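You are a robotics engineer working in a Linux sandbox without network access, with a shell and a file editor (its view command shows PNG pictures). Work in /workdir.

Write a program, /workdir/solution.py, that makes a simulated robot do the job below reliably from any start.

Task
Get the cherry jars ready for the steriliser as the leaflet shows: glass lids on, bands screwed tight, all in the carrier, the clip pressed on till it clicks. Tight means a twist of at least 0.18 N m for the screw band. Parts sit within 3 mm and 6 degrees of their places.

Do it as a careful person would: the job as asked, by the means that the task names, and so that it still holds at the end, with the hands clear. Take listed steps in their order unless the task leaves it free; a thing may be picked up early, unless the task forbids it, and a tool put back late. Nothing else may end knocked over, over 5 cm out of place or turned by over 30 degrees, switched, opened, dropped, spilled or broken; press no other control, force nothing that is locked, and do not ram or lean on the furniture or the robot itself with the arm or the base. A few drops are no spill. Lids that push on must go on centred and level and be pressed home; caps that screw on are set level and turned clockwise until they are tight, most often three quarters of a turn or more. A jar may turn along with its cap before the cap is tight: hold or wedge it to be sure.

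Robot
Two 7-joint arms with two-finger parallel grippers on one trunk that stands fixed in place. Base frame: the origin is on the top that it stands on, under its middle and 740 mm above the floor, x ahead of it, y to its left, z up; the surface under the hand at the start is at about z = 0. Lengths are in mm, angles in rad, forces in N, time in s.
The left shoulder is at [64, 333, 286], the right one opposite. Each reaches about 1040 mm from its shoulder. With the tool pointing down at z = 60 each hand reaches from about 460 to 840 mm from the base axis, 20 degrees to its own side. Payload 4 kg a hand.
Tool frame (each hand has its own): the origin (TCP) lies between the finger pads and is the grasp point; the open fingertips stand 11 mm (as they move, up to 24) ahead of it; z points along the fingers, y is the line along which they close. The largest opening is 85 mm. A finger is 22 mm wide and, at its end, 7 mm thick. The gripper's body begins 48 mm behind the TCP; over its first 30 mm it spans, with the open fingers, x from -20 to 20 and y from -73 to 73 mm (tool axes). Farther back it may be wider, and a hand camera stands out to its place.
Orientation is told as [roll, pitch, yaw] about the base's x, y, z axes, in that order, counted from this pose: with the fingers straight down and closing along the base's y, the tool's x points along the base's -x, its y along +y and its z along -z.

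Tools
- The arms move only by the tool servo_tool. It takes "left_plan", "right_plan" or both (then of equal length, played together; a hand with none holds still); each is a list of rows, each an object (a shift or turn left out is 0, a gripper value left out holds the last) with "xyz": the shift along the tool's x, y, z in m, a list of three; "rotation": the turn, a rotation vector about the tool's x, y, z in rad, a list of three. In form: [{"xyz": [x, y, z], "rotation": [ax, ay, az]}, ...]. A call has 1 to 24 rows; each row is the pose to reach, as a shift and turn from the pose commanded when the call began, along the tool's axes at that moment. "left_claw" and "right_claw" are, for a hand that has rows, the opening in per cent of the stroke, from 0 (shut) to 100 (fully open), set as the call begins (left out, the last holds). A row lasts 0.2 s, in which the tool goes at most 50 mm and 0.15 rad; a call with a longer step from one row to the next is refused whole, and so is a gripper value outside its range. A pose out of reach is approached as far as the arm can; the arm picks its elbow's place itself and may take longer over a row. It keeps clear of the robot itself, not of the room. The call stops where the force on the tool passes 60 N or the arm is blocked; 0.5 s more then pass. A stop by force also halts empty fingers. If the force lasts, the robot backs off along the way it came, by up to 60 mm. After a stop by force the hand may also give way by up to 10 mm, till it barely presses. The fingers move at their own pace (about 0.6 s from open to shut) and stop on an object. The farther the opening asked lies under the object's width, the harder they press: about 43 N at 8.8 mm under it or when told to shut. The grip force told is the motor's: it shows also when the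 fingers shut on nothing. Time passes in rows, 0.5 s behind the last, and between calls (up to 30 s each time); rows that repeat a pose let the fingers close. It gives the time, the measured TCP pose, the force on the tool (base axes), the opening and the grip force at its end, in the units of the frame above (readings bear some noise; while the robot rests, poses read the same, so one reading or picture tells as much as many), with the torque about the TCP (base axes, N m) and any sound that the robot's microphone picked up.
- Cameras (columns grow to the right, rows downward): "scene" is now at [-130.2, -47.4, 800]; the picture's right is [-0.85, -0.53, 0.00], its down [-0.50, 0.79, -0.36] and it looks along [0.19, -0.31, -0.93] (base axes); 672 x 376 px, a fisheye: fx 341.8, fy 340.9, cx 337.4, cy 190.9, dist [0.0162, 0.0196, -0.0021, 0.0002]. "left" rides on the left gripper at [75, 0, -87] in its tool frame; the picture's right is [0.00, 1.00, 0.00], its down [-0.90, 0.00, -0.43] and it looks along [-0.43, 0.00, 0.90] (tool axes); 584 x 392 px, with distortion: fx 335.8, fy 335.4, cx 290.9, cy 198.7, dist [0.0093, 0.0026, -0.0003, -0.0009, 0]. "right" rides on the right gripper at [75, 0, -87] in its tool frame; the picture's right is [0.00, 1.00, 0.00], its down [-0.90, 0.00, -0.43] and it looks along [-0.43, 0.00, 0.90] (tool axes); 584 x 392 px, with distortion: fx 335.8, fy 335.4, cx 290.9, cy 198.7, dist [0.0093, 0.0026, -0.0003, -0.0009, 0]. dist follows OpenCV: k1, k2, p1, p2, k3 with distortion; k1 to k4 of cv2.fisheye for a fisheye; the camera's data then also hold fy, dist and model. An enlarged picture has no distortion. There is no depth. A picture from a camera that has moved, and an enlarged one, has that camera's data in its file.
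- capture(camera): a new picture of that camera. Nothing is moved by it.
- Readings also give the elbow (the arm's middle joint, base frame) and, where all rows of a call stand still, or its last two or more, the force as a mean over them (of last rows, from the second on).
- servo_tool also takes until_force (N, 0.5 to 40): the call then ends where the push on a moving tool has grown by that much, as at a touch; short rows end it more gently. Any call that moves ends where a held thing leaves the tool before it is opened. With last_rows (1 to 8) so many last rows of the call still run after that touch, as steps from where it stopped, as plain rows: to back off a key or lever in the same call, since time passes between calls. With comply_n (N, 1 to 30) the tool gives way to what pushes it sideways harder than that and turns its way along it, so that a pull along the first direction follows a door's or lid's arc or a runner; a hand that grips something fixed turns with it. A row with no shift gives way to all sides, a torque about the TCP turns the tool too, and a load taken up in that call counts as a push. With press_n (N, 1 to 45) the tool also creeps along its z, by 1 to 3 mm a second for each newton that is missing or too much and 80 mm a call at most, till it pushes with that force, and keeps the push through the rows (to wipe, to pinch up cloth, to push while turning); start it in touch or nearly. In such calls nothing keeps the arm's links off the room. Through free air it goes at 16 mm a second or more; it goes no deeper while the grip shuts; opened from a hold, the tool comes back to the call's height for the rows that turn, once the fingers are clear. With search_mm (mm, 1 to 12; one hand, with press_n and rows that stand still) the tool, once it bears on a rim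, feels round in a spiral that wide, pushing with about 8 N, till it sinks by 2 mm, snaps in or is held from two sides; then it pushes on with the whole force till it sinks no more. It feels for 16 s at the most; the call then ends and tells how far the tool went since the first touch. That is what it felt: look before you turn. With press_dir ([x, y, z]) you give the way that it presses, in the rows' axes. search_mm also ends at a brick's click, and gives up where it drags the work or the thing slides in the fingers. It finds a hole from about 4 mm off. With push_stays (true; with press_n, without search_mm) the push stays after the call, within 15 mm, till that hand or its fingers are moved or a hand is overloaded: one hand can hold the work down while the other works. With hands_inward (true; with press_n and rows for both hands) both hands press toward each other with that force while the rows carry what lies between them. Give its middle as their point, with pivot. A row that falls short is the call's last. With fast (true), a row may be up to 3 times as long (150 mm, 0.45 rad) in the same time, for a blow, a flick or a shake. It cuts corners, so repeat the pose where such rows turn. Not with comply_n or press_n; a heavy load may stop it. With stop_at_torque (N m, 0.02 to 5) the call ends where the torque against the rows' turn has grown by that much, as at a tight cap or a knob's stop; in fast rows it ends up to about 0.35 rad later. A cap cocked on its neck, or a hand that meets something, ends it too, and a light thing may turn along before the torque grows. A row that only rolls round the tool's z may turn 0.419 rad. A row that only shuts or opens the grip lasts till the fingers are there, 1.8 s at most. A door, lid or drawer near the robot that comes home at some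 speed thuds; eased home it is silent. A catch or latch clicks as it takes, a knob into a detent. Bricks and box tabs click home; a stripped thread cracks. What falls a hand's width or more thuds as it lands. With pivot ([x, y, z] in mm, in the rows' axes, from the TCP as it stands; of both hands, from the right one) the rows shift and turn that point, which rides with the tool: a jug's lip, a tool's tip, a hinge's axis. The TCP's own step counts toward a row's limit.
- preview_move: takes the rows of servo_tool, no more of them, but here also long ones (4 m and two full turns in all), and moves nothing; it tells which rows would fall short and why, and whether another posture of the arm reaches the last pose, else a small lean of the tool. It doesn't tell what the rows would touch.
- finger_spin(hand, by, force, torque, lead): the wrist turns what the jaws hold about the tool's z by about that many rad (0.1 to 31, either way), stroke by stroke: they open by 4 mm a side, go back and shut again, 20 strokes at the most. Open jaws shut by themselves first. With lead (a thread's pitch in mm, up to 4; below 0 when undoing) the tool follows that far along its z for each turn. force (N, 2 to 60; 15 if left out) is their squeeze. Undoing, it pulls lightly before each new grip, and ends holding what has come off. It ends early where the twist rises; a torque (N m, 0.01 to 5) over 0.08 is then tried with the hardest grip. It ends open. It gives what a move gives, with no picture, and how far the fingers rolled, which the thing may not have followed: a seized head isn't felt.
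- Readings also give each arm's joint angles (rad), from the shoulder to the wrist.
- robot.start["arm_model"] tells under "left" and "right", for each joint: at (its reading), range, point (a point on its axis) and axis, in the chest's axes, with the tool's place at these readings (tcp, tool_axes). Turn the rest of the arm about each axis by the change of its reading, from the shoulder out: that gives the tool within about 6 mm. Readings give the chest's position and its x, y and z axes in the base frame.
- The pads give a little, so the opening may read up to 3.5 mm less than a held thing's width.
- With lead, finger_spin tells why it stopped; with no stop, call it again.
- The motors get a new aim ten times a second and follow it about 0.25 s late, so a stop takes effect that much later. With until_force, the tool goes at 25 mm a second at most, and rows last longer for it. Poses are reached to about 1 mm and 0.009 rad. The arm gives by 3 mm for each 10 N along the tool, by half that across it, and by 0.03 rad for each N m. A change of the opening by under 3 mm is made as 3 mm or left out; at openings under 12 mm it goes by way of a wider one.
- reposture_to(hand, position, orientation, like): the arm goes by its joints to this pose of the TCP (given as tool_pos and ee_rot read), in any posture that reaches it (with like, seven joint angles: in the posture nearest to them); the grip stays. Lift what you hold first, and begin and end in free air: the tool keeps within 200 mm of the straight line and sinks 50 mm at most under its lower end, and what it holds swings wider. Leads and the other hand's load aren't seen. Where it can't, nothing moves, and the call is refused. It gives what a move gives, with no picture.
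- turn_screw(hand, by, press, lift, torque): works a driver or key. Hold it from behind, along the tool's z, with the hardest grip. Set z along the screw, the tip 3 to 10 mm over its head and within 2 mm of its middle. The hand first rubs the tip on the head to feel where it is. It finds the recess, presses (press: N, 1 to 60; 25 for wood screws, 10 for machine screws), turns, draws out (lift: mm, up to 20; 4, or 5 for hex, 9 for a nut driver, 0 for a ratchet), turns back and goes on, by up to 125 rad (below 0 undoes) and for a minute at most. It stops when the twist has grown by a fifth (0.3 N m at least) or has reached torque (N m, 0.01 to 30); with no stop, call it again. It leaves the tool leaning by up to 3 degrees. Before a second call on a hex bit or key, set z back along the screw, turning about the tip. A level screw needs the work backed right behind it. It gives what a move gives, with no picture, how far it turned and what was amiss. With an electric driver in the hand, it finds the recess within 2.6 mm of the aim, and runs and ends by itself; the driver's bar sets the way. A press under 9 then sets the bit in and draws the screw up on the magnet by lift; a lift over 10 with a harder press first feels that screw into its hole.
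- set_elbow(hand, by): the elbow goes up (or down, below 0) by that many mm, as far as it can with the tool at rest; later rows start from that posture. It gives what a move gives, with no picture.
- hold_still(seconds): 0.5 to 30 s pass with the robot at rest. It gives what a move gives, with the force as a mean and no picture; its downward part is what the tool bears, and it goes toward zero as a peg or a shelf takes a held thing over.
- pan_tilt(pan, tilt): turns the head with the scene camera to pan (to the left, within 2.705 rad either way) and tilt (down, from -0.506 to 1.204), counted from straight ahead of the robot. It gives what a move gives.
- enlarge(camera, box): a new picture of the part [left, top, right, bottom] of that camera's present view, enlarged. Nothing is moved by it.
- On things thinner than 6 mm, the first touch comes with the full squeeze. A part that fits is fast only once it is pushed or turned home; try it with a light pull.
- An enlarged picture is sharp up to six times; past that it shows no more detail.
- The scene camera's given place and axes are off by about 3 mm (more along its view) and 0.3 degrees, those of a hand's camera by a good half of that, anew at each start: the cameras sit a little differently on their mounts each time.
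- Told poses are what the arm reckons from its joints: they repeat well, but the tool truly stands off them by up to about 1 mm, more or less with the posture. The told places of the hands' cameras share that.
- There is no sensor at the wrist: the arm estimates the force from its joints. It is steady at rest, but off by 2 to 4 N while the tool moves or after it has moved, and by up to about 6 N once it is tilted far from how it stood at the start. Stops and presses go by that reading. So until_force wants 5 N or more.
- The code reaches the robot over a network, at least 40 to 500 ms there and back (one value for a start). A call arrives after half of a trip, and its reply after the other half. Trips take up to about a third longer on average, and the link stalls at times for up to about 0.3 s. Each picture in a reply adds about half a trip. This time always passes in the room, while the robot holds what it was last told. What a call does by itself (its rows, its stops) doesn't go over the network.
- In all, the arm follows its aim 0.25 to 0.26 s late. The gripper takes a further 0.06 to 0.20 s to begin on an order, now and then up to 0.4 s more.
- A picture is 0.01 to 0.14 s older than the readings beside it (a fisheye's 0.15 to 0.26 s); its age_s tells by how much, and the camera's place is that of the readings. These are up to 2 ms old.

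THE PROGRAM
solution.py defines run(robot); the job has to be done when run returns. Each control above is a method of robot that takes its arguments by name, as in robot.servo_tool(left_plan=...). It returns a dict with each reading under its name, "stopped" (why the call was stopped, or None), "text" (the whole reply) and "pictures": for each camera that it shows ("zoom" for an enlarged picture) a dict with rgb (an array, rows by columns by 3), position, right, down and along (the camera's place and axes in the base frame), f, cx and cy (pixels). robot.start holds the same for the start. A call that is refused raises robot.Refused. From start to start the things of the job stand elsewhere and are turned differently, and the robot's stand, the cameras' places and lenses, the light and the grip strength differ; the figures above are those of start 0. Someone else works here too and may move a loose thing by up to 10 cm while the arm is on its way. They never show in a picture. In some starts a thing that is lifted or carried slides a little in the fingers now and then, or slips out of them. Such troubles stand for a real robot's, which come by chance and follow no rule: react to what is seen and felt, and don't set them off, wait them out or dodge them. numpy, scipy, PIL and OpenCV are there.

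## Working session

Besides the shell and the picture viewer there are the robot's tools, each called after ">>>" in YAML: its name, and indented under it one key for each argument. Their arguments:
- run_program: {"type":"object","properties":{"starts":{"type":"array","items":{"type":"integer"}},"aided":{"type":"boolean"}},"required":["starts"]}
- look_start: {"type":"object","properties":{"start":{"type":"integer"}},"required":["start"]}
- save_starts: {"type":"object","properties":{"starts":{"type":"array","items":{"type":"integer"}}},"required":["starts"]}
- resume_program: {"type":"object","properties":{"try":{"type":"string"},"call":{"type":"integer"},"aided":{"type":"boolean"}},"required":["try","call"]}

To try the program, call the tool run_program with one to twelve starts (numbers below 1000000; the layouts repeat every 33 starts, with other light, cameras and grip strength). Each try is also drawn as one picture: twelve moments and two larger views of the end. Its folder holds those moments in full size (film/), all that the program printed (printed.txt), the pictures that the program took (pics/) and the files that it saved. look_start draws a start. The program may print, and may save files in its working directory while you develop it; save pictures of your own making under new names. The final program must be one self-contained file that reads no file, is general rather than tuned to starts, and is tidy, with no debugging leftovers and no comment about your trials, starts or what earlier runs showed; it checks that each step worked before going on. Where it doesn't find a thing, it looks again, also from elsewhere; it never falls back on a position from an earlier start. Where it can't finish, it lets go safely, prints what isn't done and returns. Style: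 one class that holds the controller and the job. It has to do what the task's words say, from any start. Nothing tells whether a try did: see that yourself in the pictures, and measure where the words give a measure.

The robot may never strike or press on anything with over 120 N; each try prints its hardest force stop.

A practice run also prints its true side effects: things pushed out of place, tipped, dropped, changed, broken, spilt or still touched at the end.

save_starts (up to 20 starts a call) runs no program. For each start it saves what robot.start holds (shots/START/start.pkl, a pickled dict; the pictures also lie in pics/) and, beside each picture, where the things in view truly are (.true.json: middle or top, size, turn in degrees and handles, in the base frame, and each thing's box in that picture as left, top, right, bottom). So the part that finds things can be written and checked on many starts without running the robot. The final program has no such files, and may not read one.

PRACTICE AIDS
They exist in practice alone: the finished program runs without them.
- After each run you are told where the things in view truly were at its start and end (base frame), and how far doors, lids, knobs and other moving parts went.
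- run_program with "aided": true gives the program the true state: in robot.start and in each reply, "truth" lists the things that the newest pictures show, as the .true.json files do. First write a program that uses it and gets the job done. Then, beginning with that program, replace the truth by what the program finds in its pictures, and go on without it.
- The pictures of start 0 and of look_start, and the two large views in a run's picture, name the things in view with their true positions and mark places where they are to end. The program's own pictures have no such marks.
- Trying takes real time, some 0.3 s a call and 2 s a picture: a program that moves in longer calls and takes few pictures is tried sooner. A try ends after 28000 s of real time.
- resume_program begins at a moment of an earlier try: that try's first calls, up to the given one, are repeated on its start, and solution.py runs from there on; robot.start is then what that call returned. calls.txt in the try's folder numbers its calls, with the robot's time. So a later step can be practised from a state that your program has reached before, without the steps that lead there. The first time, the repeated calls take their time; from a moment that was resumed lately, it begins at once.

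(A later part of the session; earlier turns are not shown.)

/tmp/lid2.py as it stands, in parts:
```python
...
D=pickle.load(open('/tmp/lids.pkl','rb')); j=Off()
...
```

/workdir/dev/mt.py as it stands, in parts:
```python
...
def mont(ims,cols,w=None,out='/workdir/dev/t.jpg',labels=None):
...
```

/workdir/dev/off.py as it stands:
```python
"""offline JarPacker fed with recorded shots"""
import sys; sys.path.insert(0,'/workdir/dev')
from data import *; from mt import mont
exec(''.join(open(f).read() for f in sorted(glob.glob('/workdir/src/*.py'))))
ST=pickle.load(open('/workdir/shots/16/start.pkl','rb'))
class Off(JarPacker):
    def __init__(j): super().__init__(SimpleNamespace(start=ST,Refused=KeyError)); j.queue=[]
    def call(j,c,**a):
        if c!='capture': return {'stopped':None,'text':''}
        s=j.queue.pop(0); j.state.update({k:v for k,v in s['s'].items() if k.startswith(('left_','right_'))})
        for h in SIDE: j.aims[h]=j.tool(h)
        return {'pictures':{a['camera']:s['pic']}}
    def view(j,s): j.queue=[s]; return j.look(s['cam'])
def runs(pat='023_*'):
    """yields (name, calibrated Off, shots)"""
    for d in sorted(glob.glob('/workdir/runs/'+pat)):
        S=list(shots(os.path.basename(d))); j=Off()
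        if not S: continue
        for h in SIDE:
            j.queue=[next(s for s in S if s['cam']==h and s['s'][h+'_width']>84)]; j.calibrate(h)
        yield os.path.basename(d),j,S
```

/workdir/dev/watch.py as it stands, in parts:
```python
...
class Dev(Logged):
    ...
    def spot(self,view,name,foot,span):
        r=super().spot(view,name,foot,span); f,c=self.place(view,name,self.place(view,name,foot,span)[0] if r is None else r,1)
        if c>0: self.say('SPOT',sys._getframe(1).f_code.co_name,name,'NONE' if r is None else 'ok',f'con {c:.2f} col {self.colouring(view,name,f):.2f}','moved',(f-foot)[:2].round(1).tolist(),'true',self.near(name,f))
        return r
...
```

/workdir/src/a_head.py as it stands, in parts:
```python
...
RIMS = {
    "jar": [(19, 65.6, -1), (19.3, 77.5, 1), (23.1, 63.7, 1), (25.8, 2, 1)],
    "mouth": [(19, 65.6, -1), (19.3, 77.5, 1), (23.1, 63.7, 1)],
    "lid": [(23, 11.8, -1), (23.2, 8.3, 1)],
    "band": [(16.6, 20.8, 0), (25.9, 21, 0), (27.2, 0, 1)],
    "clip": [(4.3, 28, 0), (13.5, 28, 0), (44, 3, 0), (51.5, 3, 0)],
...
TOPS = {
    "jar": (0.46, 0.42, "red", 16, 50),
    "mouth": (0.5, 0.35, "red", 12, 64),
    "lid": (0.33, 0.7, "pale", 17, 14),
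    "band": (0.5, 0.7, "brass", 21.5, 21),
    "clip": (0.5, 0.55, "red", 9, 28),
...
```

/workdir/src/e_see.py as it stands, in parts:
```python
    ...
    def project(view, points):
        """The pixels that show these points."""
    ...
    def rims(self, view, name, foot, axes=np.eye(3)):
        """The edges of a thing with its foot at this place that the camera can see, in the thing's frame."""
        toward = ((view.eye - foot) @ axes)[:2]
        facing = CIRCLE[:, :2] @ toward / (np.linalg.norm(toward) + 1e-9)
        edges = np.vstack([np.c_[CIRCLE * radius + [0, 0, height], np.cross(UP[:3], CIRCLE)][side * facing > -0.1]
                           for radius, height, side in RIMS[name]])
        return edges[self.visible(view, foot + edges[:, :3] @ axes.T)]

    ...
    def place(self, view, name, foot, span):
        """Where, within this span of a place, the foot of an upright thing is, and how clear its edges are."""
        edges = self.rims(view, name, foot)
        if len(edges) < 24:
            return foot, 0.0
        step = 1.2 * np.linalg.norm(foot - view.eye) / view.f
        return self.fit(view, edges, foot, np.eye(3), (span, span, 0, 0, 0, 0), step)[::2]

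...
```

```bash
cd /workdir && cat src/e_see.py src/e_survey.py
```

```text
    # ------------------------------------------------------------------ pictures

    def look(self, camera):
        """Takes a picture and works out its edges and its colours relative to the table's."""
        view = SimpleNamespace(**self.call("capture", camera=camera)["pictures"][camera])
        view.axes = np.array([view.right, view.down, view.along], float).T
        view.eye = np.array(view.position, float)
        if camera in SIDE:
            view.eye -= self.tool(camera)[1] @ self.mounts[camera]
        arms = [self.balls(hand, self.joints(hand)[None], self.state[hand + "_width"]) for hand in SIDE]
        bases = [(*arm.shoulder[:2], height, 56) for arm in self.arms.values() for height in range(20, 320, 40)]
        mast = [np.c_[np.linspace(start, end, 12), np.full(12, radius - 8)] for start, end, radius in MAST_RODS[:2]]
        view.blocks = np.vstack([bases, *mast] + [np.c_[centres[0], radii] for centres, radii in arms])
        shades = cv2.GaussianBlur(np.log(view.rgb.astype(np.float32) + 10), (0, 0), 0.8)
        view.slopes = [cv2.Sobel(shades, -1, *order, scale=1 / 8) for order in ((1, 0), (0, 1))]
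        tints = cv2.GaussianBlur(shades, (0, 0), 0.7) @ TINTS
        bright = tints[tints[..., 2] > np.median(tints[..., 2])]
        table = np.median(bright[bright[:, 0] < np.quantile(bright[:, 0], 0.05) + 0.05], 0)
        small = tints[::3, ::3] - table
        local = np.zeros_like(small)
        for _ in range(12):
            warm, green, _ = np.moveaxis(small - local, -1, 0)
            same = np.float32((warm < 0.06) & (abs(green) < 0.05) & (small[..., 2] > small[..., 0] - 0.3))[..., None]
            sums = cv2.GaussianBlur(np.dstack([same * small, same]), (0, 0), 4)
            local = sums[..., :3] / (sums[..., 3:] + 0.002)
        warm, green, light = np.moveaxis(tints - table - cv2.resize(local, tints.shape[1::-1]), -1, 0)
        tone = tints[..., 0] - table[0]

        def ramp(value, none, full):
            return np.clip((value - none) / (full - none), 0, 1)

        bare = ramp(warm, 0.15, 0.08) * ramp(light, -1.5, -1.1)
        red = ramp(-green - 0.2 * warm, 0.0, 0.12) * ramp(tone, 0.25, 0.4)
        glare = np.maximum(ramp(light, -0.1, 0.1) * (1 - bare), ramp(shades.min(-1), 5.45, 5.53))
        view.shows = {
            "table": bare, "blue": bare * ramp(tone, 0.13, 0.07), "red": red, "fruit": np.maximum(red, glare),
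            "dark": ramp(light, -0.15, -0.6), "glare": glare, "orange": ramp(tone, 0.7, 0.9),
            "brass": np.maximum(ramp(tone, 0.25, 0.45) * ramp(green, -0.06, 0.0), glare),
            "pale": ramp(tone, 0.14, 0.26) * ramp(tone, 0.8, 0.6) * ramp(light, -0.7, -0.4) * (1 - bare),
            "grey": ramp(warm, 0.05, 0.12) * ramp(tone, 0.6, 0.45),
        }
        return view

    @staticmethod
    def project(view, points):
        """The pixels that show these points."""
        x, y, z = np.moveaxis((points - view.eye) @ view.axes, -1, 0)
        k = view.dist
        if view.model == "fisheye":
            aside = np.hypot(x, y) + 1e-9
            angle = np.arctan2(aside, z)
            scale = angle * np.polyval([*k[3::-1], 1], angle ** 2) / aside
            x, y = x * scale, y * scale
        else:
            x, y = x / np.maximum(z, 1e-3), y / np.maximum(z, 1e-3)
            square = np.minimum(x * x + y * y, 2)
            scale = 1 + square * (k[0] + square * k[1]) + 2 * (k[2] * y + k[3] * x) * (square < 2)
            x, y = x * scale + k[3] * square, y * scale + k[2] * square
        return np.stack([view.f * x + view.cx, view.fy * y + view.cy], -1)

    @staticmethod
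    def sample(image, pixels):
        """The image's values at these pixels; 0 outside it."""
        flat = pixels.reshape(-1, 2).astype(np.float32)
        block = np.pad(flat, ((0, 1000 - len(flat) % 1000), (0, 0))).reshape(-1, 1000, 2)
        values = cv2.remap(image, block, None, cv2.INTER_LINEAR)
        return values.reshape(-1, *image.shape[2:])[:len(flat)].reshape(pixels.shape[:-1] + image.shape[2:])

    def visible(self, view, points):
        """Which points are in the picture with no part of the robot, or of its load, in front."""
        pixels = self.project(view, points)
        seen = ((pixels > 2) & (pixels < np.array(view.rgb.shape[1::-1]) - 3)).all(-1)
        rays = points - view.eye
        lengths = np.linalg.norm(rays, axis=-1)
        for *centre, radius in view.blocks:
            offset = centre - view.eye
            if offset @ offset > (radius + 12) ** 2:
                along = rays @ offset / lengths
                seen &= (offset @ offset - along ** 2 > radius ** 2) | (along > lengths) | (along < 0)
        return seen

    def contrast(self, view, points, tangents):
        """How clearly, from 0 to 1, the picture has an edge through each point along its tangent."""
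        pixels = self.project(view, points)
        way = self.project(view, points + tangents / 2) - pixels
        way /= np.linalg.norm(way, axis=-1, keepdims=True) + 1e-9
        across, down = (self.sample(slope, pixels) for slope in view.slopes)
        strength = np.linalg.norm(across * way[..., 1:] - down * way[..., :1], axis=-1)
        return strength / (strength + 0.1)

    def fit(self, view, edges, origin, axes, spans, step):
        """Shifts and turns a model till its edges lie on the picture's.

        edges are points with tangents in the model's frame, which starts at origin with these axes.
        spans say how far it may shift along them and turn about them; step is the first grid's, in mm.
        Gives the origin, the axes and the mean contrast.
        """
        size = np.linalg.norm(edges[:, :3], axis=1).max()
        spans = np.array(spans, float)
        steps = np.array([1, 1, 1, 1 / size, 1 / size, 1 / size]) * step
        counts = np.ceil(spans / steps)
        for _ in range(4):
            grid = steps * np.array(list(itertools.product(*(np.arange(-n, n + 1) for n in counts))))
            origins = origin + grid[:, :3] @ axes.T
            frames = axes @ Rotation.from_rotvec(grid[:, 3:]).as_matrix()
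            scores = np.concatenate([
                self.contrast(view, origins[i:i + 1000, None] + edges[:, :3] @ frames[i:i + 1000].transpose(0, 2, 1),
                              edges[:, 3:] @ frames[i:i + 1000].transpose(0, 2, 1)).mean(1)
                for i in range(0, len(grid), 1000)])
            origin, axes = origins[scores.argmax()], frames[scores.argmax()]
            steps, counts = steps / 2, 2 * (spans > 0)
        return origin, axes, scores.max()

    def calibrate(self, hand):
        """Finds how the hand's camera sits on its mount from where it shows the open finger pads."""
        view = self.look(hand)
        edges = [np.c_[np.linspace(a, b, 8), np.tile(np.subtract(b, a) / 20, (8, 1))] * [1, side, 1, 1, side, 1]
                 for a, b in PAD_EDGES for side in (1, -1)]
        tcp, axes = self.tool(hand)
        origin = self.fit(view, np.vstack(edges), tcp, axes, (5, 5, 6, 0, 0, 0), 0.6)[0]
        self.mounts[hand] = self.mounts[hand] + (origin - tcp) @ axes

    def rims(self, view, name, foot, axes=np.eye(3)):
        """The edges of a thing with its foot at this place that the camera can see, in the thing's frame."""
        toward = ((view.eye - foot) @ axes)[:2]
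        facing = CIRCLE[:, :2] @ toward / (np.linalg.norm(toward) + 1e-9)
        edges = np.vstack([np.c_[CIRCLE * radius + [0, 0, height], np.cross(UP[:3], CIRCLE)][side * facing > -0.1]
                           for radius, height, side in RIMS[name]])
        return edges[self.visible(view, foot + edges[:, :3] @ axes.T)]

    def likeness(self, view, name, feet, radius, height):
        """How far, from 0 to 1, the colours are those of such a thing standing alone at each of these places."""
        toward = (view.eye - feet) * [1, 1, 0]
        scores = 1.0 * (np.linalg.norm(toward, axis=1) < 1.35 * view.eye[2])
        toward /= np.linalg.norm(toward, axis=1, keepdims=True) + 1e-9
        for colour, size, level, ahead in SIGNS[name]:
            alive = scores > 0.15
            points = (feet + ahead * toward)[alive, None] + CIRCLE[::4] * size + [0, 0, level]
            scores[alive] *= self.sample(view.shows[colour], self.project(view, points)).mean(1)
        alive = scores > 0.15
        outline = feet[alive, None] + CIRCLE[::2] * (radius + 9)
        outline[..., 2] += height * (toward[alive] @ CIRCLE[::2].T < 0)
        seen, backed = self.visible(view, outline), outline[..., 2] > 40
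        rays = outline[backed] - view.eye
        backed[backed] = self.shaded(view, view.eye - rays / rays[:, 2:] * view.eye[2], 0)
        bare, red = (self.sample(view.shows[colour], self.project(view, outline)) for colour in ("table", "red"))
        bare, red = ([np.maximum(bare, 0.9 * backed), red * ~backed] * seen[None]).sum(2) / seen.sum(1).clip(17)
        scores[alive] *= bare ** 2 * (1 - red) ** 2
        scores[alive] *= self.visible(view, feet[alive] + [0, 0, height])
        return scores * alive

    def place(self, view, name, foot, span):
        """Where, within this span of a place, the foot of an upright thing is, and how clear its edges are."""
        edges = self.rims(view, name, foot)
        if len(edges) < 24:
            return foot, 0.0
        step = 1.2 * np.linalg.norm(foot - view.eye) / view.f
        return self.fit(view, edges, foot, np.eye(3), (span, span, 0, 0, 0, 0), step)[::2]

    def spot(self, view, name, foot, span):
        """Where, within about this span of a place, a close picture shows an upright thing; None if it doesn't."""
        rough = self.place(view, name, foot, span)[0]
        foot, contrast = self.place(view, name, self.place(view, name, rough, span)[0], 1)
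        return foot if np.abs(foot - rough).max() < span / 2 and self.convincing(view, name, foot, contrast) else None

    def convincing(self, view, name, foot, contrast):
        """Whether edges and colour are clear enough; seen from the side, edges are fainter."""
        least = TOPS[name][0] * (0.78 if view.along[2] > -0.62 else 1)
        return contrast > least and self.colouring(view, name, foot) > TOPS[name][1]

    def colouring(self, view, name, foot):
        """The share of a thing's top that has the right colour or gleams."""
        colour, radius, height = TOPS[name][2:]
        pixels = self.project(view, foot + CIRCLE * radius + [0, 0, height])
        return self.sample(np.maximum(view.shows[colour], view.shows["glare"]), pixels).mean()

    def outline(self, view, name, foot, axes):
        """The edges of a part that lies with its middle above this place and its top along the first axis."""
        points = np.vstack([CIRCLE[:, ::-1] * radius + [along, 0, FALLEN[name].nip] for radius, along in BODIES[name]])
        pixels = self.project(view, foot + points @ axes.T).astype(np.float32)
        corners = points[cv2.convexHull(pixels, returnPoints=False).ravel()]
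        sides = np.roll(corners, 1, 0) - corners
        return np.array([np.r_[corner + side * way / length, side / length]
                         for corner, side, length in zip(corners, sides, np.linalg.norm(sides, axis=1))
                         for way in np.arange(1, length, 3)])

    def attitudes(self, view, part):
        """Fits each way that a part may lie after a fall. Yields the contrast, shape, place and heading."""
        for shape in (shape for shape in FALLEN if shape.endswith(part.kind)):
            if shape in RIMS:
                foot, contrast = self.place(view, shape, self.place(view, shape, part.at, 28)[0], 1)
                yield contrast, shape, foot, 0.0
                continue
            for axes in Rotation.from_euler("z", YAWS).as_matrix():
                foot = part.at
                for span, turn, step in ((32, 0, 1.5), (4, 0.15, 1.0), (1, 0.03, 0.6)):
                    edges = self.outline(view, shape, foot, axes)
                    foot, axes, contrast = self.fit(view, edges, foot, axes, (span, span, 0, 0, 0, turn), step)
                yield contrast, shape, foot, np.arctan2(axes[1, 0], axes[0, 0])

    def spot_fallen(self, view, part):
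        """Tells whether a close picture shows that the part has fallen over, and takes note how it lies."""
        best = self.place(view, part.kind, part.at, 28)[1] - 0.04
        for contrast, shape, foot, heading in list(self.attitudes(view, part)):
            if contrast > best and self.convincing(view, shape, foot, contrast):
                best, part.shape, part.at, part.heading = contrast, shape, foot, heading
        return part.shape in FALLEN

    def spot_held(self, view, hand, name):
        """The foot of the part between the fingers and its tilt about their closing line; None if it doesn't show."""
        kind, (tcp, axes), (yaw, lean) = KINDS[name], self.tool(hand), self.pose(hand)[3:]
        level = Rotation.from_euler("z", yaw).as_matrix()
        nip = tcp + kind.depth * axes[:, 2] - [0, 0, 3 * abs(lean)]
        edges = self.rims(view, name, nip - [0, 0, kind.nip], level) - [0, 0, kind.nip, 0, 0, 0]
        nip, turned, contrast = self.fit(view, edges, nip, level, (3.5, 1, 11, 0, 0.1 * (name != "lid"), 0), 0.7)
        foot = nip - kind.nip * turned[:, 2]
        heights = np.arange(kind.nip % 25, kind.height, 25)
        view.blocks = np.vstack([view.blocks, [(*(foot + [0, 0, height]), kind.width / 2 + 2) for height in heights]])
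        return (foot, np.arcsin(turned[:, 2] @ level[:, 0])) if contrast > 0.4 else None

    def spot_carrier(self, view, place, span, turn):
        """Where the carrier with all it holds is, within this span and turn of a place; None if it doesn't show."""
        foot, count, best = np.r_[place[:2], 0], 1 + int(turn / 0.5), (0.3, None)
        step = min(2, 1.5 * np.linalg.norm(foot - view.eye) / view.f)
        for angle in place[2] + (2 * np.arange(count) + 1 - count) * turn / count:
            axes, edges, past = Rotation.from_euler("z", angle).as_matrix(), [], SimpleNamespace(**vars(view))
            for ring, spot in sorted(zip(self.rings, RING_SPOTS), key=lambda pair: not pair[0].holds):
                seat = spot + [0, 0, ring.seat]
                edges.append(self.rims(past, self.top(ring), foot + axes @ seat, axes) + np.r_[seat, 0, 0, 0])
                if ring.holds:
                    past.blocks = np.vstack([past.blocks, [(*(foot + axes @ spot)[:2], z, 29) for z in (25, 45, 65)]])
            edges = np.vstack([*edges, self.rims(past, "carrier", foot, axes)])
            if len(edges) > 40:
                found, axes, contrast = self.fit(view, edges, foot, axes, (span, span, 0, 0, 0, turn / count), step)
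                if contrast > best[0]:
                    best = contrast, np.r_[found[:2], np.arctan2(axes[1, 0], axes[0, 0])]
        return best[1]

    @staticmethod
    def top(ring):
        """What shows from above in a ring."""
        return ("ring", "mouth", "lid", "band")[len(ring.holds)]

    # ------------------------------------------------------------------ the survey

    def survey(self, thorough=False):
        """Parks both arms and finds everything on the table, looking again from elsewhere for what is missing."""
        for hand in SIDE:
            self.park(hand)
            self.grip(hand, 85)
            if not self.mounts[hand].any():
                self.calibrate(hand)
        views = [self.look(hand) for hand in SIDE] + self.look_round()
        self.read_table(views)
        for swing, hand in itertools.product(VANTAGES, ("right", "left")):
            if not (thorough or self.missing()):
                break
            if self.send(hand, self.posture(hand, self.park_pose(hand, swing)[None])[0]):
                views += [self.look(hand)] + self.look_round()
                self.read_table(views)
        if self.missing():
            self.read_table(views, 0.1)
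        if self.carrier is None:
            raise RuntimeError("the carrier is nowhere to be seen")

    def look_round(self):
        views = []
        for pan, tilt in ((-1.4, 1.2), (0.0, 1.0), (1.4, 1.2)):
            self.call("pan_tilt", pan=pan, tilt=tilt)
            views.append(self.look("scene"))
        return views

    def wanted(self, name):
        """How many parts of this kind have yet to go to the carrier."""
        if name == "clip":
            return int(not self.clip_on)
        return sum(name not in ring.holds for ring in self.rings)

    def missing(self):
        return self.carrier is None or len(self.loose) < sum(map(self.wanted, KINDS))

    def read_table(self, views, least=0.25):
        """Works out from these views what stands where; a part has to show with this rating at least."""
        seen = [self.visible(view, CELLS) for view in views]
        tables, blues, greys = (np.array([self.sample(view.shows[colour], self.project(view, CELLS)) * mask
                                          for view, mask in zip(views, seen)]) for colour in ("table", "blue", "grey"))
        bare, from_head = tables.max(0), [view.model == "fisheye" for view in views]
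        patches = cv2.morphologyEx((blues.max(0) > 0.6).astype(np.uint8), cv2.MORPH_OPEN, np.ones((2, 2)))
        _, labels, stats, _ = cv2.connectedComponentsWithStats(patches)
        top = CELLS[labels == 1 + stats[1:, cv2.CC_STAT_AREA].argmax()]
        self.table = cv2.minAreaRect(top[:, :2].astype(np.float32))
        known, self.carrier = self.carrier, None
        self.loose, self.leaflets, self.clutter = [], [], []
        self.find_leaflets(bare, tables[from_head].max(0), greys[from_head].max(0))
        self.find_carrier(views, known)
        self.find_parts(views, least)
        self.find_clutter(views, (bare < 0.3) & self.on_table(CELLS, 15), seen)

    def on_table(self, points, inset):
        """Which points lie at least this far inside the table's edges."""
        middle, size, degrees = self.table
        axes = Rotation.from_euler("z", degrees, degrees=True).as_matrix()[:2, :2]
        return (np.abs((points[..., :2] - middle) @ axes) < np.array(size) / 2 - inset).all(-1)

    def shaded(self, view, points, within):
        """Which points lie in or behind something that is known to stand on the table."""
        rays = view.eye - points
        way = points[:, None] + (rays / rays[:, 2:])[:, None] * np.arange(0, 280, 14)[:, None]
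        return (self.distance(way) < within).any(1)

    def find_leaflets(self, bare, table, paper):
        """From the head, leaflets show as long straight lines with bare table in front and paper behind."""
        deep, wide = np.meshgrid(np.arange(0, 900, CELL), np.arange(-1100, 1101, CELL), indexing="ij")
        lines = []
        _, size, degrees = self.table
        across = self.wrap(2 * np.radians(degrees + 90 * (size[0] > size[1]))) / 2
        for facing in across + np.arange(-0.2, 0.21, 0.02):
            c, s = np.cos(facing), np.sin(facing)
            places = np.stack([deep * c - wide * s, deep * s + wide * c], -1)
            cells = (places - CELLS[0, 0, :2]) / CELL
            gaps, front, face = (self.sample(chart, cells) for chart in (bare, table, paper))
            scores = self.on_table(places, 90) * np.prod([
                cv2.blur(np.roll(chart, -rows, 0), (31, 1))
                for chart, rows in ((front, -1), (face * (1 - front), 1), (face * (1 - front), 12))], 0)
            for row, column in np.argwhere((scores > 0.15) & (scores == cv2.dilate(scores, np.ones((21, 41))))):
                ends = np.flatnonzero(np.r_[1, gaps[row:row + 4, 1:-1].mean(0), 1] > 0.7)
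                first = ends[ends < column].max(initial=max(column - 32, 0))
                last = ends[ends > column].min(initial=min(column + 32, len(wide.T) - 1))
                if last - first > 37:
                    middle = places[row, [first, last]].mean(0)
                    lines.append((scores[row, column], *middle, facing, (last - first) * CELL / 2))
        for _, *leaflet in sorted(lines, reverse=True):
            if all(np.hypot(leaflet[0] - x, leaflet[1] - y) > 500 for x, y, _, _ in self.leaflets):
                self.leaflets.append(leaflet)

    def sightings(self, views, name, radius, height):
        """Places that look like such a thing, each with its rating and the view that shows it."""
        cells = CELLS[self.on_table(CELLS, 0)]
        feet = np.vstack([cells + [dx, dy, 0] for dx in (0, CELL / 2) for dy in (0, CELL / 2)])
        found = []
        for view in views:
            scores = self.likeness(view, name, feet, radius, height)
            scores[scores > 0] *= ~self.shaded(view, feet[scores > 0] + [0, 0, height], -8)
            for _ in range(6):
                foot = feet[scores.argmax()]
                if scores.max() <= 0:
                    break
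                scores[np.linalg.norm(feet - foot, axis=1) < radius] = 0
                foot, contrast = self.place(view, name, foot, 7)
                found.append((contrast * self.likeness(view, name, foot[None], radius, height)[0], foot, view))
        return found

    def find_carrier(self, views, known):
        """Finds the carrier, and how it is turned unless it still stands where it was known to be."""
        sightings = self.sightings(views, "carrier", 87, 11)
        rating, foot, view = max(sightings, key=lambda sighting: sighting[0], default=(0, None, None))
        if known is not None and (rating < 0.08 or np.linalg.norm(foot[:2] - known[:2]) < 14):
            self.carrier = known
        elif rating >= 0.08:
            turn = 0.0 if known is None else known[2]
            self.set_carrier(self.spot_carrier(view, np.r_[foot[:2], turn], 2, np.pi / 3))

    def set_carrier(self, place):
        """Takes note of the carrier's place and turn, if they were found."""
        if place is not None:
            self.carrier = place
            for ring, spot in zip(self.rings, Rotation.from_euler("z", place[2]).apply(RING_SPOTS)):
                ring.at = place[:2] + spot[:2]
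        return place is not None

    def find_parts(self, views, least):
        """Keeps the best sightings, as many of each kind as the job still needs."""
        found = [(rating * 0.6 ** len(self.missed(name, foot)), name, foot, view)
                 for name, kind in KINDS.items() if self.wanted(name)
                 for rating, foot, view in self.sightings(views, name, kind.radius, kind.height)]
        for rating, name, foot, view in sorted(found, key=lambda sighting: -sighting[0]):
            kind = KINDS[name]
            free = not self.shaded(view, foot + [[0, 0, kind.nip]], -8)[0] and all(
                np.linalg.norm(foot - part.at) > kind.radius + KINDS[part.kind].radius - 12 for part in self.loose)
            if rating > least and free and sum(part.kind == name for part in self.loose) < self.wanted(name):
                self.loose.append(SimpleNamespace(kind=name, shape=name, at=foot, heading=0.0))

    def find_clutter(self, views, covered, seen):
        """Whatever else covers the table becomes cylinders, as high as no view sees the table through them."""
        points = CELLS[covered]
        covered[covered] = np.any([mask[covered] & ~self.shaded(view, points, 6) for view, mask in zip(views, seen)], 0)
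        depths = cv2.distanceTransform(cv2.morphologyEx(covered.astype(np.uint8), cv2.MORPH_OPEN, np.ones((2, 2))),
                                       cv2.DIST_L2, 5)
        points, depths = CELLS[depths > 0], depths[depths > 0]
        levels = np.arange(10.0, 231, 10)
        above = points[:, None] + levels[:, None] * UP[:3]
        clear = np.any([self.sample(view.shows["table"], self.project(view, above)) * self.visible(view, above) > 0.6
                        for view in views], 0)
        tops = np.where(clear.any(1), levels[clear.argmax(1)], levels[-1])
        while depths.any():
            centre, radius = points[depths.argmax()], (depths.max() + 1.2) * CELL
            inside = np.linalg.norm(points - centre, axis=1) < radius - 4
            self.clutter.append((*centre[:2], radius, tops[inside].max() + 10))
            depths[inside] = 0
```

```bash
cd /workdir && cat src/f_job.py
```

```text
    # ------------------------------------------------------------------ the job

    def run(self):
        try:
            self.survey()
            for name in ("jar", "lid", "band"):
                self.fetch(name)
            for ring in self.rings:
                self.screw(ring)
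            self.sounds.clear()
            self.fetch("clip")
            self.press_clip()
        except (RuntimeError, self.robot.Refused) as trouble:
            undone = [f"{self.wanted(name)} {name}(s) to put in place" for name in KINDS if self.wanted(name)]
            undone += [f"{sum(not ring.tight for ring in self.rings)} band(s) to tighten", "the clip to press on"]
            print(f"Not finished: {trouble}. Left to do: {', '.join(undone)}.")
        for hand in SIDE:
            self.let_go(hand)

    def let_go(self, hand):
        """Sets down whatever the hand still holds, and takes it clear."""
        width = self.state[hand + "_width"]
        if width > 5 and self.state[hand + "_gripper_force"] > 10:
            self.feel(hand, self.pose(hand) * (1 - UP))
            self.grip(hand, width + 12)
        self.rise(hand, 250)

    def fetch(self, name):
        """Brings all parts of this kind to their places."""
        fruitless = 0
        for _ in range(30):
            plan = self.approach(name)
            if plan is None:
                fruitless += 1
                if fruitless > 3:
                    break
                self.misses.clear()
                self.survey(thorough=True)
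            elif plan.part.shape in FALLEN:
                self.turn_over(plan)
            elif not self.sight(plan):
                self.start_over(plan.part, plan.take, touched=False)
            elif plan.part.shape in FALLEN or not self.plan_lift(plan):
                continue
            elif not self.take(plan):
                self.start_over(plan.part, plan.take)
            elif not self.put(plan):
                self.start_over(plan.part, plan.put)
            if not self.wanted(name):
                return
        raise RuntimeError(f"a {name} could not be found, reached or seated")

    def start_over(self, part, pose, touched=True):
        """Notes the pose that failed, and that such a part may have fallen over, and finds everything anew."""
        self.misses.append((part.kind, pose))
        if touched:
            self.upset.add(part.kind)
        self.survey()

    def approach(self, name):
        """Takes a hand above the next part to be moved and gives the plan for it, or None."""
        for plan in self.plan_fetches(name):
            whole = np.vstack([self.line(plan.entry, plan.take), plan.path, plan.put])
            if self.send(plan.hand, plan.q) and self.reachable(plan.hand, whole):
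                return plan
        return None

    def sight(self, plan):
        """Looks at the part and its neighbours from close by. Tells whether it is still there."""
        hand, part = plan.hand, plan.part
        self.move(hand, plan.take + UP * (HOVER + 35 * min(plan.take[4], 0)), 45.0, KINDS[part.kind].width + 20)
        view = self.look(hand)
        if part.kind in self.upset and self.spot_fallen(view, part):
            return True
        standing = [other for other in self.loose if other.shape in KINDS]
        for other in sorted(standing, key=lambda other: np.linalg.norm(other.at - part.at))[:4]:
            foot = self.spot(view, other.kind, other.at, 24)
            if foot is not None:
                other.at = foot
            elif other is part:
                return False
        plan.take = self.grip_pose(part.kind, part.at, *plan.take[3:])
        return True

    def take(self, plan):
        """Grips the part. Tells whether it is between the fingers."""
        hand, name = plan.hand, plan.part.kind
        height = min(self.pose(hand)[2], plan.take[2] + HOVER - 10)
        self.move(hand, np.r_[plan.take[:2], height, plan.take[3:]], opening=KINDS[name].width + 20)
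        if any(self.feel(hand, plan.take) < 3 for _ in range(2)):
            self.grip(hand, 0)
            if self.holds(hand, name):
                return True
            self.grip(hand, KINDS[name].width + 20)
        return False

    def turn_over(self, plan):
        """Sets a fallen part down on a free spot, tipped as planned, and looks how it has come to rest."""
        hand, name = plan.hand, plan.part.kind
        if not self.take(plan):
            self.misses.append((name, plan.take))
        elif self.follow(hand, plan.path):
            self.bring_back(plan)
        else:
            self.feel(hand, plan.put - UP * 12)
            self.grip(hand, KINDS[name].width + 20)
        self.survey()

    def bring_back(self, plan):
        """Returns what the hand still holds along the path to the table, and opens the fingers."""
        hand = plan.hand
        if self.grip(hand, 0) > 10:
            nearest = np.linalg.norm(plan.path[:, :3] - self.pose(hand)[:3], axis=1).argmin()
            back = plan.path[nearest::-1]
            self.move(hand, back[0])
            self.follow(hand, back[back[:, 2] > plan.take[2] + 30])
            self.feel(hand, self.pose(hand) * (1 - UP))
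        self.grip(hand, KINDS[plan.part.kind].width + 12)

    def put(self, plan):
        """Carries the part to its goal and seats it there, or else brings it back. Tells whether it is seated."""
        hand, name = plan.hand, plan.part.kind
        pose = None if self.follow(hand, plan.path) or not self.holds(hand, name) else self.aim(plan)
        if pose is not None:
            if self.seat(hand, pose, 2.8):
                pose = self.pose(hand)
                self.grip(hand, KINDS[name].width + 12)
                self.rise(hand, pose[2] + HOVER)
                if self.confirm(hand, plan.part, plan.goal):
                    return True
                self.feel(hand, pose)
                if self.grip(hand, 0) < KINDS[name].width - 7:
                    self.grip(hand, KINDS[name].width + 12)
            self.rise(hand, plan.path[-1, 2])
        self.bring_back(plan)
        return False

    def aim(self, plan):
        """The pose that seats the held part, from a picture of it and its goal; None if there is none."""
        hand, name, goal = plan.hand, plan.part.kind, plan.goal
        view = self.look(hand)
        held = self.spot_held(view, hand, name)
        if held is None:
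            return None
        if goal.foot[2] > 0:
            if not (self.find_top(view, goal.ring) if name in ("lid", "band") else
                    self.set_carrier(self.spot_carrier(view, self.carrier, 22, 0.12))):
                return None
            goal.foot[:2] = goal.ring.at if goal.ring else self.carrier[:2]
        (foot, tilt), (tcp, axes), here = held, self.tool(hand), self.pose(hand)
        pose = here - [0, 0, 0, 0, tilt * (abs(tilt) > 0.025)]
        pose[:3] = goal.foot - self.frame(pose) @ axes.T @ (foot - tcp)
        above = np.r_[pose[:2], here[2], pose[3:]]
        path = np.vstack([self.line(here, above), self.line(above, pose)])
        room = self.rehearse(hand, self.joints(hand)[None], path[None], KINDS[name].width + 4,
                             [plan.part, goal.ring], grace=3)[0]
        return pose if room[0] > 0 and self.reachable(hand, path) and not self.move(hand, above) else None

    def find_top(self, view, ring):
        """Finds the top of what stands in a ring, and with it the carrier. Tells whether it shows."""
        foot = self.spot(view, self.top(ring), np.r_[ring.at, ring.seat], 16)
        return foot is not None and self.set_carrier(self.carrier + np.r_[foot[:2] - ring.at, 0])

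    def seat(self, hand, pose, slack):
        """Lowers the held part till it touches, and shifts it a little while it does so too early.

        Where no small shift lets it sink, it has slid in the fingers, and more slack is allowed.
        """
        for tries, nudge in enumerate(NUDGES):
            goal = pose + np.r_[self.frame(pose)[:2, :2] @ nudge, 0, 0, 0]
            if tries > 1:
                self.rise(hand, self.pose(hand)[2] + 4)
                self.move(hand, np.r_[goal[:2], self.pose(hand)[2:]])
            early = self.feel(hand, goal - UP * 14) - 14
            if early < slack or tries > 5 and early < 7:
                return early > -12.5
        return False

    def confirm(self, hand, part, goal):
        """Looks whether the part sits at its goal, and takes note if so."""
        for _ in range(2):
            foot = self.spot(self.look(hand), part.kind.replace("jar", "mouth"), goal.foot, 8)
            if foot is not None and np.linalg.norm(foot - goal.foot) < 6:
                break
            self.rise(hand, self.pose(hand)[2] + 25)
        else:
            return False
        part.at = foot
        if goal.foot[2] > 0:
            self.loose = [other for other in self.loose if other is not part]
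            self.clip_on = goal.ring is None
        if goal.ring:
            goal.ring.holds.append(part.kind)
            goal.ring.seat = goal.foot[2]
        return True

    def screw(self, ring):
        for _ in range(5):
            if ring.tight or self.run_down(ring) and self.tighten(ring):
                return
            self.survey(thorough=True)
        raise RuntimeError("a band could not be screwed tight")

    def run_down(self, ring):
        """Turns a band down its thread, stroke by stroke. Tells whether its height shows that it is down."""
        tops = (top for leans in STROKE_LEANS for top in self.plan_strokes(ring, leans))
        top = next((top for top in tops if self.send(top.hand, top.q) and self.reachable(top.hand, top.path)), None)
        if top is None or not self.find_top(self.look(top.hand), ring):
            return False
        hand, (yaw, lean) = top.hand, top.grip[3:]
        touch = np.r_[ring.at, BAND_DOWN + KINDS["band"].height + 11 * abs(lean), yaw, lean]
        touch[:3] -= self.tip(36) * self.frame(touch)[:, 2]
        for attempt in range(3):
            self.rise(hand, touch[2] + 18)
            self.move(hand, touch + UP * 18, opening=36)
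            high = self.feel(hand, touch - UP * 8) - 8
            self.rise(hand, touch[2] + 18)
            self.grip(hand, 64)
            if not 1.5 < high < 10 or attempt == 2:
                break
            self.feel(hand, self.grip_pose("band", np.r_[ring.at, BAND_DOWN + high], yaw, lean))
            self.roll(hand, -top.half)
            strokes = int(np.ceil((high / PITCH * np.pi + 0.7) / top.half))
            for left in reversed(range(strokes)):
                self.grip(hand, 0)
                self.roll(hand, 2 * top.half, press_n=10)
                self.grip(hand, 64)
                foot = np.r_[ring.at, BAND_DOWN + high * left / strokes]
                self.move(hand, self.grip_pose("band", foot, yaw - top.half, lean))
                self.roll(hand, -top.half * (2 if left else 1))
        self.rise(hand, top.entry[2])
        ring.seat = BAND_DOWN + np.clip(high, 0, 6)
        return abs(high) <= 2.5

    def tighten(self, ring):
        """Twists a band tight while the other hand holds the jar. Tells whether it is, and stands in its ring."""
        for plan in itertools.chain(*(self.plan_twists(ring, leans) for leans in STROKE_LEANS)):
            top, hold = plan.top, plan.hold
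            hand, helper = top.hand, OTHER[top.hand]
            approach = np.vstack([self.line(hold.entry, hold.back), self.line(hold.back, hold.grip)])
            if self.send(hand, top.q) and self.travel(helper, hold.q) and self.reachable(helper, approach):
                break
        else:
            return False
        if not self.find_top(self.look(hand), ring):
            return False
        offset = np.r_[ring.at - top.grip[:2], 0, 0, 0]
        grip, lift = top.grip + offset, plan.lift + offset
        self.grip(helper, 70)
        self.move(hand, grip + UP * 35, opening=64)
        if self.feel(hand, grip) < 3:
            self.grip(hand, 0)
        if self.holds(hand, "band") and not self.follow(hand, lift):
            if all(self.feel(helper, pose + offset) < 4 for pose in (hold.back, hold.grip)):
                ring.tight = self.twist(hand, helper)
                self.grip(helper, 70)
                self.move(helper, hold.back + offset, 20.0)
            self.move(helper, hold.entry + offset)
        if plan.shift[2] and self.holds(hand, "band"):
            self.move(hand, grip + UP * plan.shift[2])
            self.seat(hand, grip, 12)
        self.grip(hand, 64)
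        self.rise(hand, top.entry[2])
        self.move(hand, top.entry)
        self.park(helper)
        foot = self.spot(self.look(hand), "band", np.r_[ring.at, BAND_DOWN], 8)
        return ring.tight and foot is not None and np.linalg.norm(foot[:2] - ring.at) < 5

    def twist(self, hand, helper):
        """Shuts the helper on the jar and turns the band till the arms bear the torque. Tells whether they do."""
        def torques():
            return np.array([self.state[hand + "_wrist_torque"][2], -self.state[helper + "_wrist_torque"][2]])

        idle = torques()
        self.grip(helper, 0)
        for _ in range(10):
            if not (self.holds(hand, "band") and self.holds(helper, "jar")):
                break
            for _ in range(14):
                self.roll(hand, TIGHT_STROKE / 7)
                borne = torques() - idle
                if borne.mean() > TIGHT_TORQUE and borne.min() > TIGHT_TORQUE / 2:
                    return True
            self.grip(hand, 64)
            self.roll(hand, -2 * TIGHT_STROKE)
            self.grip(hand, 0)
        return False

    def press_clip(self):
        """Presses on the clip's knob with the shut fingers, harder and harder till it is heard to click."""
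        clip, options = KINDS["clip"], []
        for hand, lean in itertools.product(SIDE, (0, 0.15, -0.15)):
            poses = np.array([(*self.carrier[:2], clip.seat + clip.height, yaw, lean) for yaw in YAWS])
            poses[:, :3] -= self.tip(0) * self.frame(poses)[..., 2]
            rooms, entries = self.rate_columns(hand, poses, 40, [])
            for room, pose, q in zip(rooms, poses, self.posture(hand, entries)):
                if room > 0:
                    cost = 50 / (room + 2) + 60 * abs(lean) + np.abs(q - self.joints(hand)).sum()
                    options.append((cost, hand, pose, q))
        for _, hand, pose, q in sorted(options, key=lambda option: option[0])[:30:6]:
            foot = self.send(hand, q) and self.spot(self.look(hand), "clip", np.r_[self.carrier[:2], clip.seat], 16)
            if not np.any(foot):
                self.survey()
                continue
            pose[:2] += foot[:2] - self.carrier[:2]
            self.move(hand, pose + UP * 20, opening=0)
            if abs(self.feel(hand, pose - UP * 10) - 10) < 5:
                for force in (15, 25, 35, 45):
                    if not self.clicked():
                        self.follow(hand, np.tile(self.pose(hand), (5, 1)), press_n=force)
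                if not self.clicked():
                    self.move(hand, self.pose(hand) - UP * GIVE * 11, 0.7)
            self.rise(hand, FREE_Z)
            self.grip(hand, 85)
            if self.clicked():
                return
        raise RuntimeError("the clip did not click")

    def clicked(self):
        return any(re.search("snap|click", sound) for sound in self.sounds)


def run(robot):
    JarPacker(robot).run()
```

```bash
cd /workdir && cat /tmp/lid2.py; echo ------; cat /tmp/lid3.py; ls -la /tmp/lids.pkl; cat dev/log.py dev/watch.py
```

```text
import sys,time; sys.path.insert(0,'/workdir/dev')
from off import *
np.set_printoptions(suppress=True,linewidth=220,precision=2)
D=pickle.load(open('/tmp/lids.pkl','rb')); j=Off()
def ev(M,show=False):
    RIMS['x']=M; R=[]
    for nm,n,v,ft,he in D:
        tw=(v.eye-ft)[:2]; tw/=np.linalg.norm(tw); f,c=j.place(v,'x',j.place(v,'x',ft+[2,-2,0],9)[0],1); e=(f-ft)[:2]; R.append((c,e@tw,e@[-tw[1],tw[0]],(e+he[:2])@tw,(e+he[:2])@[-tw[1],tw[0]]))
    R=np.array(R); print(M,'con',np.quantile(R[:,0],[0,.5]),'along',np.quantile(R[:,1],[0,.05,.5,.95,1]),'net',np.quantile(R[:,3],[0,.05,.5,.95,1]),'sd',R[:,1:].std(0)); return R
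if __name__=='__main__':
    R=ev(RIMS['lid']); ims=[];lab=[]
    for i in list(np.argsort(-abs(R[:,1]))[:8]):
        nm,n,v,ft,he=D[i]; im=cv2.resize(v.rgb[30:150,30:150],None,fx=3,fy=3,interpolation=cv2.INTER_CUBIC); RIMS['x']=RIMS['lid']
        for p in j.project(v,ft+j.rims(v,'x',ft)[::2,:3]): cv2.circle(im,tuple(((p-30)*3+1).round().astype(int)),1,(0,255,0),-1)
        ims.append(im); lab.append(f'{nm} {n} {R[i,1]:.1f} {R[i,0]:.2f}')
    mont(ims,4,360,labels=lab)
------
import sys; sys.path.insert(0,'/tmp')
from lid2 import *
import lid2
D[:]=[d for d in D if (d[0],d[1])!=('172',265)]
# mean contrast profile on the near and far side
for side,r in((1,23),(-1,23),(-1,22)):
    out=[]
    for z in np.arange(-26,18,1.):
        c=[]
        for nm,n,v,ft,he in D:
            tw=(v.eye-ft)[:2]; tw/=np.linalg.norm(tw); m=side*CIRCLE[:,:2]@tw>0.6
            c.append(j.contrast(v,ft+CIRCLE[m]*r+[0,0,z],np.cross([0,0,1],CIRCLE[m])).mean())
        out.append(f'{z:.0f}:{np.mean(c):.2f}')
    print(side,r,*out[0 if side>0 else 30:])
ev(RIMS['lid'])
ev([(23,11.8,-1),(23.2,8.3,1),(23.1,-8.3,1)])
ev([(23,11.8,-1),(23,11.8,-1),(23.2,8.3,1),(23.1,-8.3,1)])
ev([(22.5,12.5,-1),(23.2,7,1),(23.1,-8.3,1)])
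ev([(22.5,12.5,-1),(23.2,6,1)])
ev([(22.5,12.5,-1)])
-rw-r--r-- 1 agent agent 91522303 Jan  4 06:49 /tmp/lids.pkl


# ---- development logging ----
import pickle, sys, time as _time
NM={'cherry jar':'jar','glass lid':'lid','screw band':'band','spring clip':'clip'}
class Logged(JarPacker):
    def __init__(self,robot):
        self.log=open('log.txt','w'); self.n=0; self.truth=[]; self.shots=[]
        if 'arm_model' not in robot.start: robot.start['arm_model']=pickle.load(open('/workdir/shots/16/start.pkl','rb'))['arm_model']
        super().__init__(robot)
    def say(self,*a): print(*a,file=self.log,flush=True)
    def call(self,control,**a):
        f=sys._getframe(1); names=[]
        while f and len(names)<7: names.append(f.f_code.co_name); f=f.f_back
        names='<'.join(n for n in names if n not in('<genexpr>','run','<module>','_run_code','follow','move','f','call'))
        self.n+=1
        try: r=super().call(control,**a)
        except self.robot.Refused as e:
            self.say(self.n,names,control,'REFUSED',e); self.n-=0; raise
        if r.get('truth'): self.truth=r['truth']
        h=a.get('hand') or ('left' if 'left_plan' in a else 'right' if 'right_plan' in a else None)
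        ex=[l.split(';')[0][:160] for l in r['text'].split('\n') if l and not l.startswith(('left_','right_','time','chest','head','left joints','right joints','stops so far'))]
        op={k:(round(v,1) if isinstance(v,float) else v) for k,v in a.items() if not k.endswith('_plan') and k not in('hand','position','like','orientation')}
        if control=='capture':
            p=dict(r['pictures'][a['camera']]); p['rgb']=cv2.imencode('.jpg',p['rgb'],[1,96])[1]
            pickle.dump(dict(n=self.n,who=names,cam=a['camera'],pic=p,truth=r.get('truth'),s={k:v for k,v in self.state.items() if k not in('pictures','arm_model','truth','text')}),open('shots.pkl','ab'))
            self.say(self.n,names,'PIC',a['camera'])
        elif h and control!='preview_move':
            s=self.state; self.say(self.n,f"{s['time']:.0f}s",names,h[0].upper(),len(a.get(h+'_plan',[])),op,s[h+'_tool_pos'],s[h+'_ee_rot'],'F',s[h+'_force'],'Tz',s[h+'_wrist_torque'][2],s[OTHER[h]+'_wrist_torque'][2],'w',s[h+'_width'],'q3',s[h+'_joint angles'][2],ex or '')
        else: self.say(self.n,names,control,op,ex)
        return r
    def tr(self,*names):
        return [(t['name'].split()[-1],t['centre'],t['yaw'],t['tilt']) for t in self.truth if NM.get(t['name']) in names]
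def run(robot):
    Dev(robot).run()
HH={'jar':78,'lid':14,'band':21,'clip':28,'carrier':113}; NM['jar carrier']='carrier'
ABORT=False
class Dev(Logged):
    def near(self,name,foot):
        name=name.replace('mouth','jar')
        T=[(np.r_[t['centre'][:2],t['centre'][2]-HH[name]/2]-foot,t['tilt'],t['yaw']) for t in self.truth if NM.get(t['name'])==name]
        if not T: return None
        d,tilt,yaw=min(T,key=lambda t:np.linalg.norm(t[0])); return d.round(1).tolist(),tilt,yaw
    def spot_fallen(self,view,part):
        r=super().spot_fallen(view,part)
        if r: self.say('EVENT fallen',part.shape,part.at.round(),round(float(part.heading),2),'true',self.near(part.kind,part.at))
        return r
    def read_table(self,views,*a):
        t=_time.process_time(); super().read_table(views,*a)
        self.say('TABLE',len(views),f'{_time.process_time()-t:.0f}s','car',None if self.carrier is None else self.carrier.round(2),[(p.kind,p.at[:2].round().tolist(),round(float(getattr(p,'rating',0)),2)) for p in self.loose],np.round(self.leaflets,2).tolist(),len(self.clutter))
    def survey(self,*a,**k):
        self.say('EVENT survey',sys._getframe(1).f_code.co_name); super().survey(*a,**k)
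        odd=[t for t in self.all.values() if t[3]>8]; self.say('ODD',odd)
        if odd and ABORT: raise RuntimeError('odd '+str(odd))
    def call(self,c,**a):
        r=super().call(c,**a)
        if c=='capture':
            if a['camera']=='left' and 'survey'==sys._getframe(3).f_code.co_name or 'survey'==sys._getframe(2).f_code.co_name and a['camera']=='left': self.all={}
            self.all.update({str(t):t for t in self.tr(*KINDS)})
        for t in r.get('truth') or []:
            if 'leaflet' in t['name'] or 'carrier' in t['name']:
                o=self.was.setdefault(t['name'],t['centre'])
                if np.linalg.norm(np.subtract(o,t['centre']))>1.5: self.say('EVENT moved',t['name'],o,t['centre']); self.was[t['name']]=t['centre']
        return r
    all={}; was={}
    def spot(self,view,name,foot,span):
        r=super().spot(view,name,foot,span); f,c=self.place(view,name,self.place(view,name,foot,span)[0] if r is None else r,1)
        if c>0: self.say('SPOT',sys._getframe(1).f_code.co_name,name,'NONE' if r is None else 'ok',f'con {c:.2f} col {self.colouring(view,name,f):.2f}','moved',(f-foot)[:2].round(1).tolist(),'true',self.near(name,f))
        return r
    def spot_held(self,view,hand,name):
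        r=super().spot_held(view,hand,name); self.say('HELD',name,'NONE' if r is None else (round(float(np.degrees(r[1])),1),'true',self.near(name,r[0]))); return r
    def spot_carrier(self,view,place,*a):
        r=super().spot_carrier(view,place,*a); self.say('CARRIER','NONE' if r is None else ((r-place).round(2).tolist(),round(float(np.degrees(r[2])-90)%120,1),'true',self.near('carrier',r*[1,1,0]))); return r
def _wrap(n):
    def f(self,*a,**k):
        r=getattr(super(Dev,self),n)(*a,**k)
        self.say('RESULT' if r else 'EVENT fail',n,*([a[0].part.kind] if a and hasattr(a[0],'part') else []),self.tr('band','jar') if n in('tighten',) else ''); return r
    setattr(Dev,n,f)
for _n in('sight','take','put','seat','confirm','run_down','tighten','twist'): _wrap(_n)
```

```bash
cd /workdir && cat > /tmp/lid4.py <<'E'
import sys; sys.path.insert(0,'/tmp')
from lid2 import *
D[:]=[d for d in D if (d[0],d[1])!=('172',265)]
print(len(D))
rng=np.random.default_rng(0)
def ev2(M):
    RIMS['x']=M; TOPS['x']=TOPS['lid']; R=[]; none=0
    for nm,n,v,ft,he in D:
        tw=(v.eye-ft)[:2]; tw/=np.linalg.norm(tw)
        for st in (np.r_[rng.uniform(-3,3,2),0],):
            f=j.spot(v,'x',ft+st,16)
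            if f is None: none+=1; continue
            c=j.place(v,'x',f,1)[1]
            # second best peak
            sec=max(j.place(v,'x',f+np.r_[tw*d,0],2)[1] for d in (-14,-10,-7,7,10,14))
            e=(f-ft)[:2]; R.append((c,e@tw,e@[-tw[1],tw[0]],(e+he[:2])@tw,(e+he[:2])@[-tw[1],tw[0]],c-sec))
    R=np.array(R); print(M,'none',none,'con',np.quantile(R[:,0],[0,.5]),'net',np.quantile(R[:,3],[0,.05,.5,.95,1]),'sd',R[:,1:5].std(0),'margin',np.quantile(R[:,5],[0,.05,.5]))
ev2(RIMS['lid'])
ev2([(23,11.8,-1),(23,11.8,-1),(23.2,8.3,1),(23.1,-8.3,1)])
ev2([(23,11.8,-1),(22,14,-1),(23.2,8.3,1),(23.1,-8.3,1)])
ev2([(23,13.5,-1),(22.5,14.5,-1),(23.2,10,1),(23.1,-6.5,1)])
E
time python /tmp/lid4.py
```

```text
103Traceback (most recent call last):
  File "/tmp/lid4.py", line 18, in <module>
    ev2(RIMS['lid'])
    ~~~^^^^^^^^^^^^^
  File "/tmp/lid4.py", line 11, in ev2
    f=j.spot(v,'x',ft+st,16)
  File "<string>", line 885, in spot
  File "<string>", line 890, in convincing
  File "<string>", line 896, in colouring
TypeError: 'NoneType' object is not subscriptable

real	0m0.503s
user	0m0.585s
sys	0m0.097s
```

```bash
cd /workdir && sed -i 's/^rng=.*/rng=np.random.default_rng(0); j.convincing=lambda *a: True/' /tmp/lid4.py && time python /tmp/lid4.py
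```

```text
103
[(23, 11.8, -1), (23.2, 8.3, 1)] none 0 con [0.   0.63] net [-2.92 -1.93 -0.98  1.68  4.59] sd [1.19 0.64 1.26 0.54] margin [-0.02  0.02  0.14]
[(23, 11.8, -1), (23, 11.8, -1), (23.2, 8.3, 1), (23.1, -8.3, 1)] none 0 con [0.  0.6] net [-2.76 -1.64 -0.85  0.36 10.66] sd [1.64 0.63 1.69 0.53] margin [-0.6   0.03  0.13]
[(23, 11.8, -1), (22, 14, -1), (23.2, 8.3, 1), (23.1, -8.3, 1)] none 1 con [0.  0.6] net [-2.77 -1.73 -0.9   0.39 10.7 ] sd [1.66 0.67 1.7  0.56] margin [-0.61  0.02  0.12]
[(23, 13.5, -1), (22.5, 14.5, -1), (23.2, 10, 1), (23.1, -6.5, 1)] none 0 con [0.  0.6] net [-1.57 -1.12 -0.32  0.74  9.71] sd [1.1  0.65 1.15 0.53] margin [-0.6   0.03  0.12]
real	0m38.215s
user	0m32.171s
sys	0m6.915s
```

```bash
cd /workdir && cat > /tmp/lid5.py <<'E'
import sys; sys.path.insert(0,'/tmp')
from lid2 import *
D[:]=[d for d in D if (d[0],d[1])!=('172',265)]
j.convincing=lambda *a: True
def ev2(M,show=False):
    rng=np.random.default_rng(0)
    RIMS['x']=M; TOPS['x']=TOPS['lid']; R=[]; none=0; ims=[]; lab=[]
    for nm,n,v,ft,he in D:
        tw=(v.eye-ft)[:2]; tw/=np.linalg.norm(tw)
        st=np.r_[rng.uniform(-3,3,2),0]
        f=j.spot(v,'x',ft+st,16)
        if f is None: none+=1; continue
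        c=j.place(v,'x',f,1)[1]
        if c==0: print('zero',nm,n); continue
        sec=max(j.place(v,'x',f+np.r_[tw*d,0],2)[1] for d in (-14,-10,-7,7,10,14))
        e=(f-ft)[:2]; R.append((c,e@tw,e@[-tw[1],tw[0]],(e+he[:2])@tw,(e+he[:2])@[-tw[1],tw[0]],c-sec))
        if show and (abs(R[-1][3])>2.5 or R[-1][5]<0.04):
            im=cv2.resize(v.rgb[30:150,30:150],None,fx=3,fy=3,interpolation=cv2.INTER_CUBIC)
            for p in j.project(v,ft+j.rims(v,'x',ft)[::3,:3]): cv2.circle(im,tuple(((p-30)*3+1).round().astype(int)),1,(0,255,0),-1)
            ims.append(im); lab.append(f'{nm} {n} {R[-1][3]:.1f} {R[-1][5]:.2f}')
    R=np.array(R); print(M,'none',none,'con',np.quantile(R[:,0],[0,.5]),'net',np.quantile(R[:,3],[0,.05,.5,.95,1]),'sd',R[:,1:5].std(0),'margin',np.quantile(R[:,5],[0,.05,.5]))
    if show: mont(ims[:8],4,360,labels=lab[:8])
ev2([(23,13.5,-1),(22.5,14.5,-1),(23.2,10,1),(23.1,-6.5,1)],True)
E
python /tmp/lid5.py
```

```text
zero 225 214
[(23, 13.5, -1), (22.5, 14.5, -1), (23.2, 10, 1), (23.1, -6.5, 1)] none 0 con [0.4 0.6] net [-1.59 -1.17 -0.31  0.96  9.69] sd [1.16 0.62 1.17 0.51] margin [0.   0.03 0.13]
```

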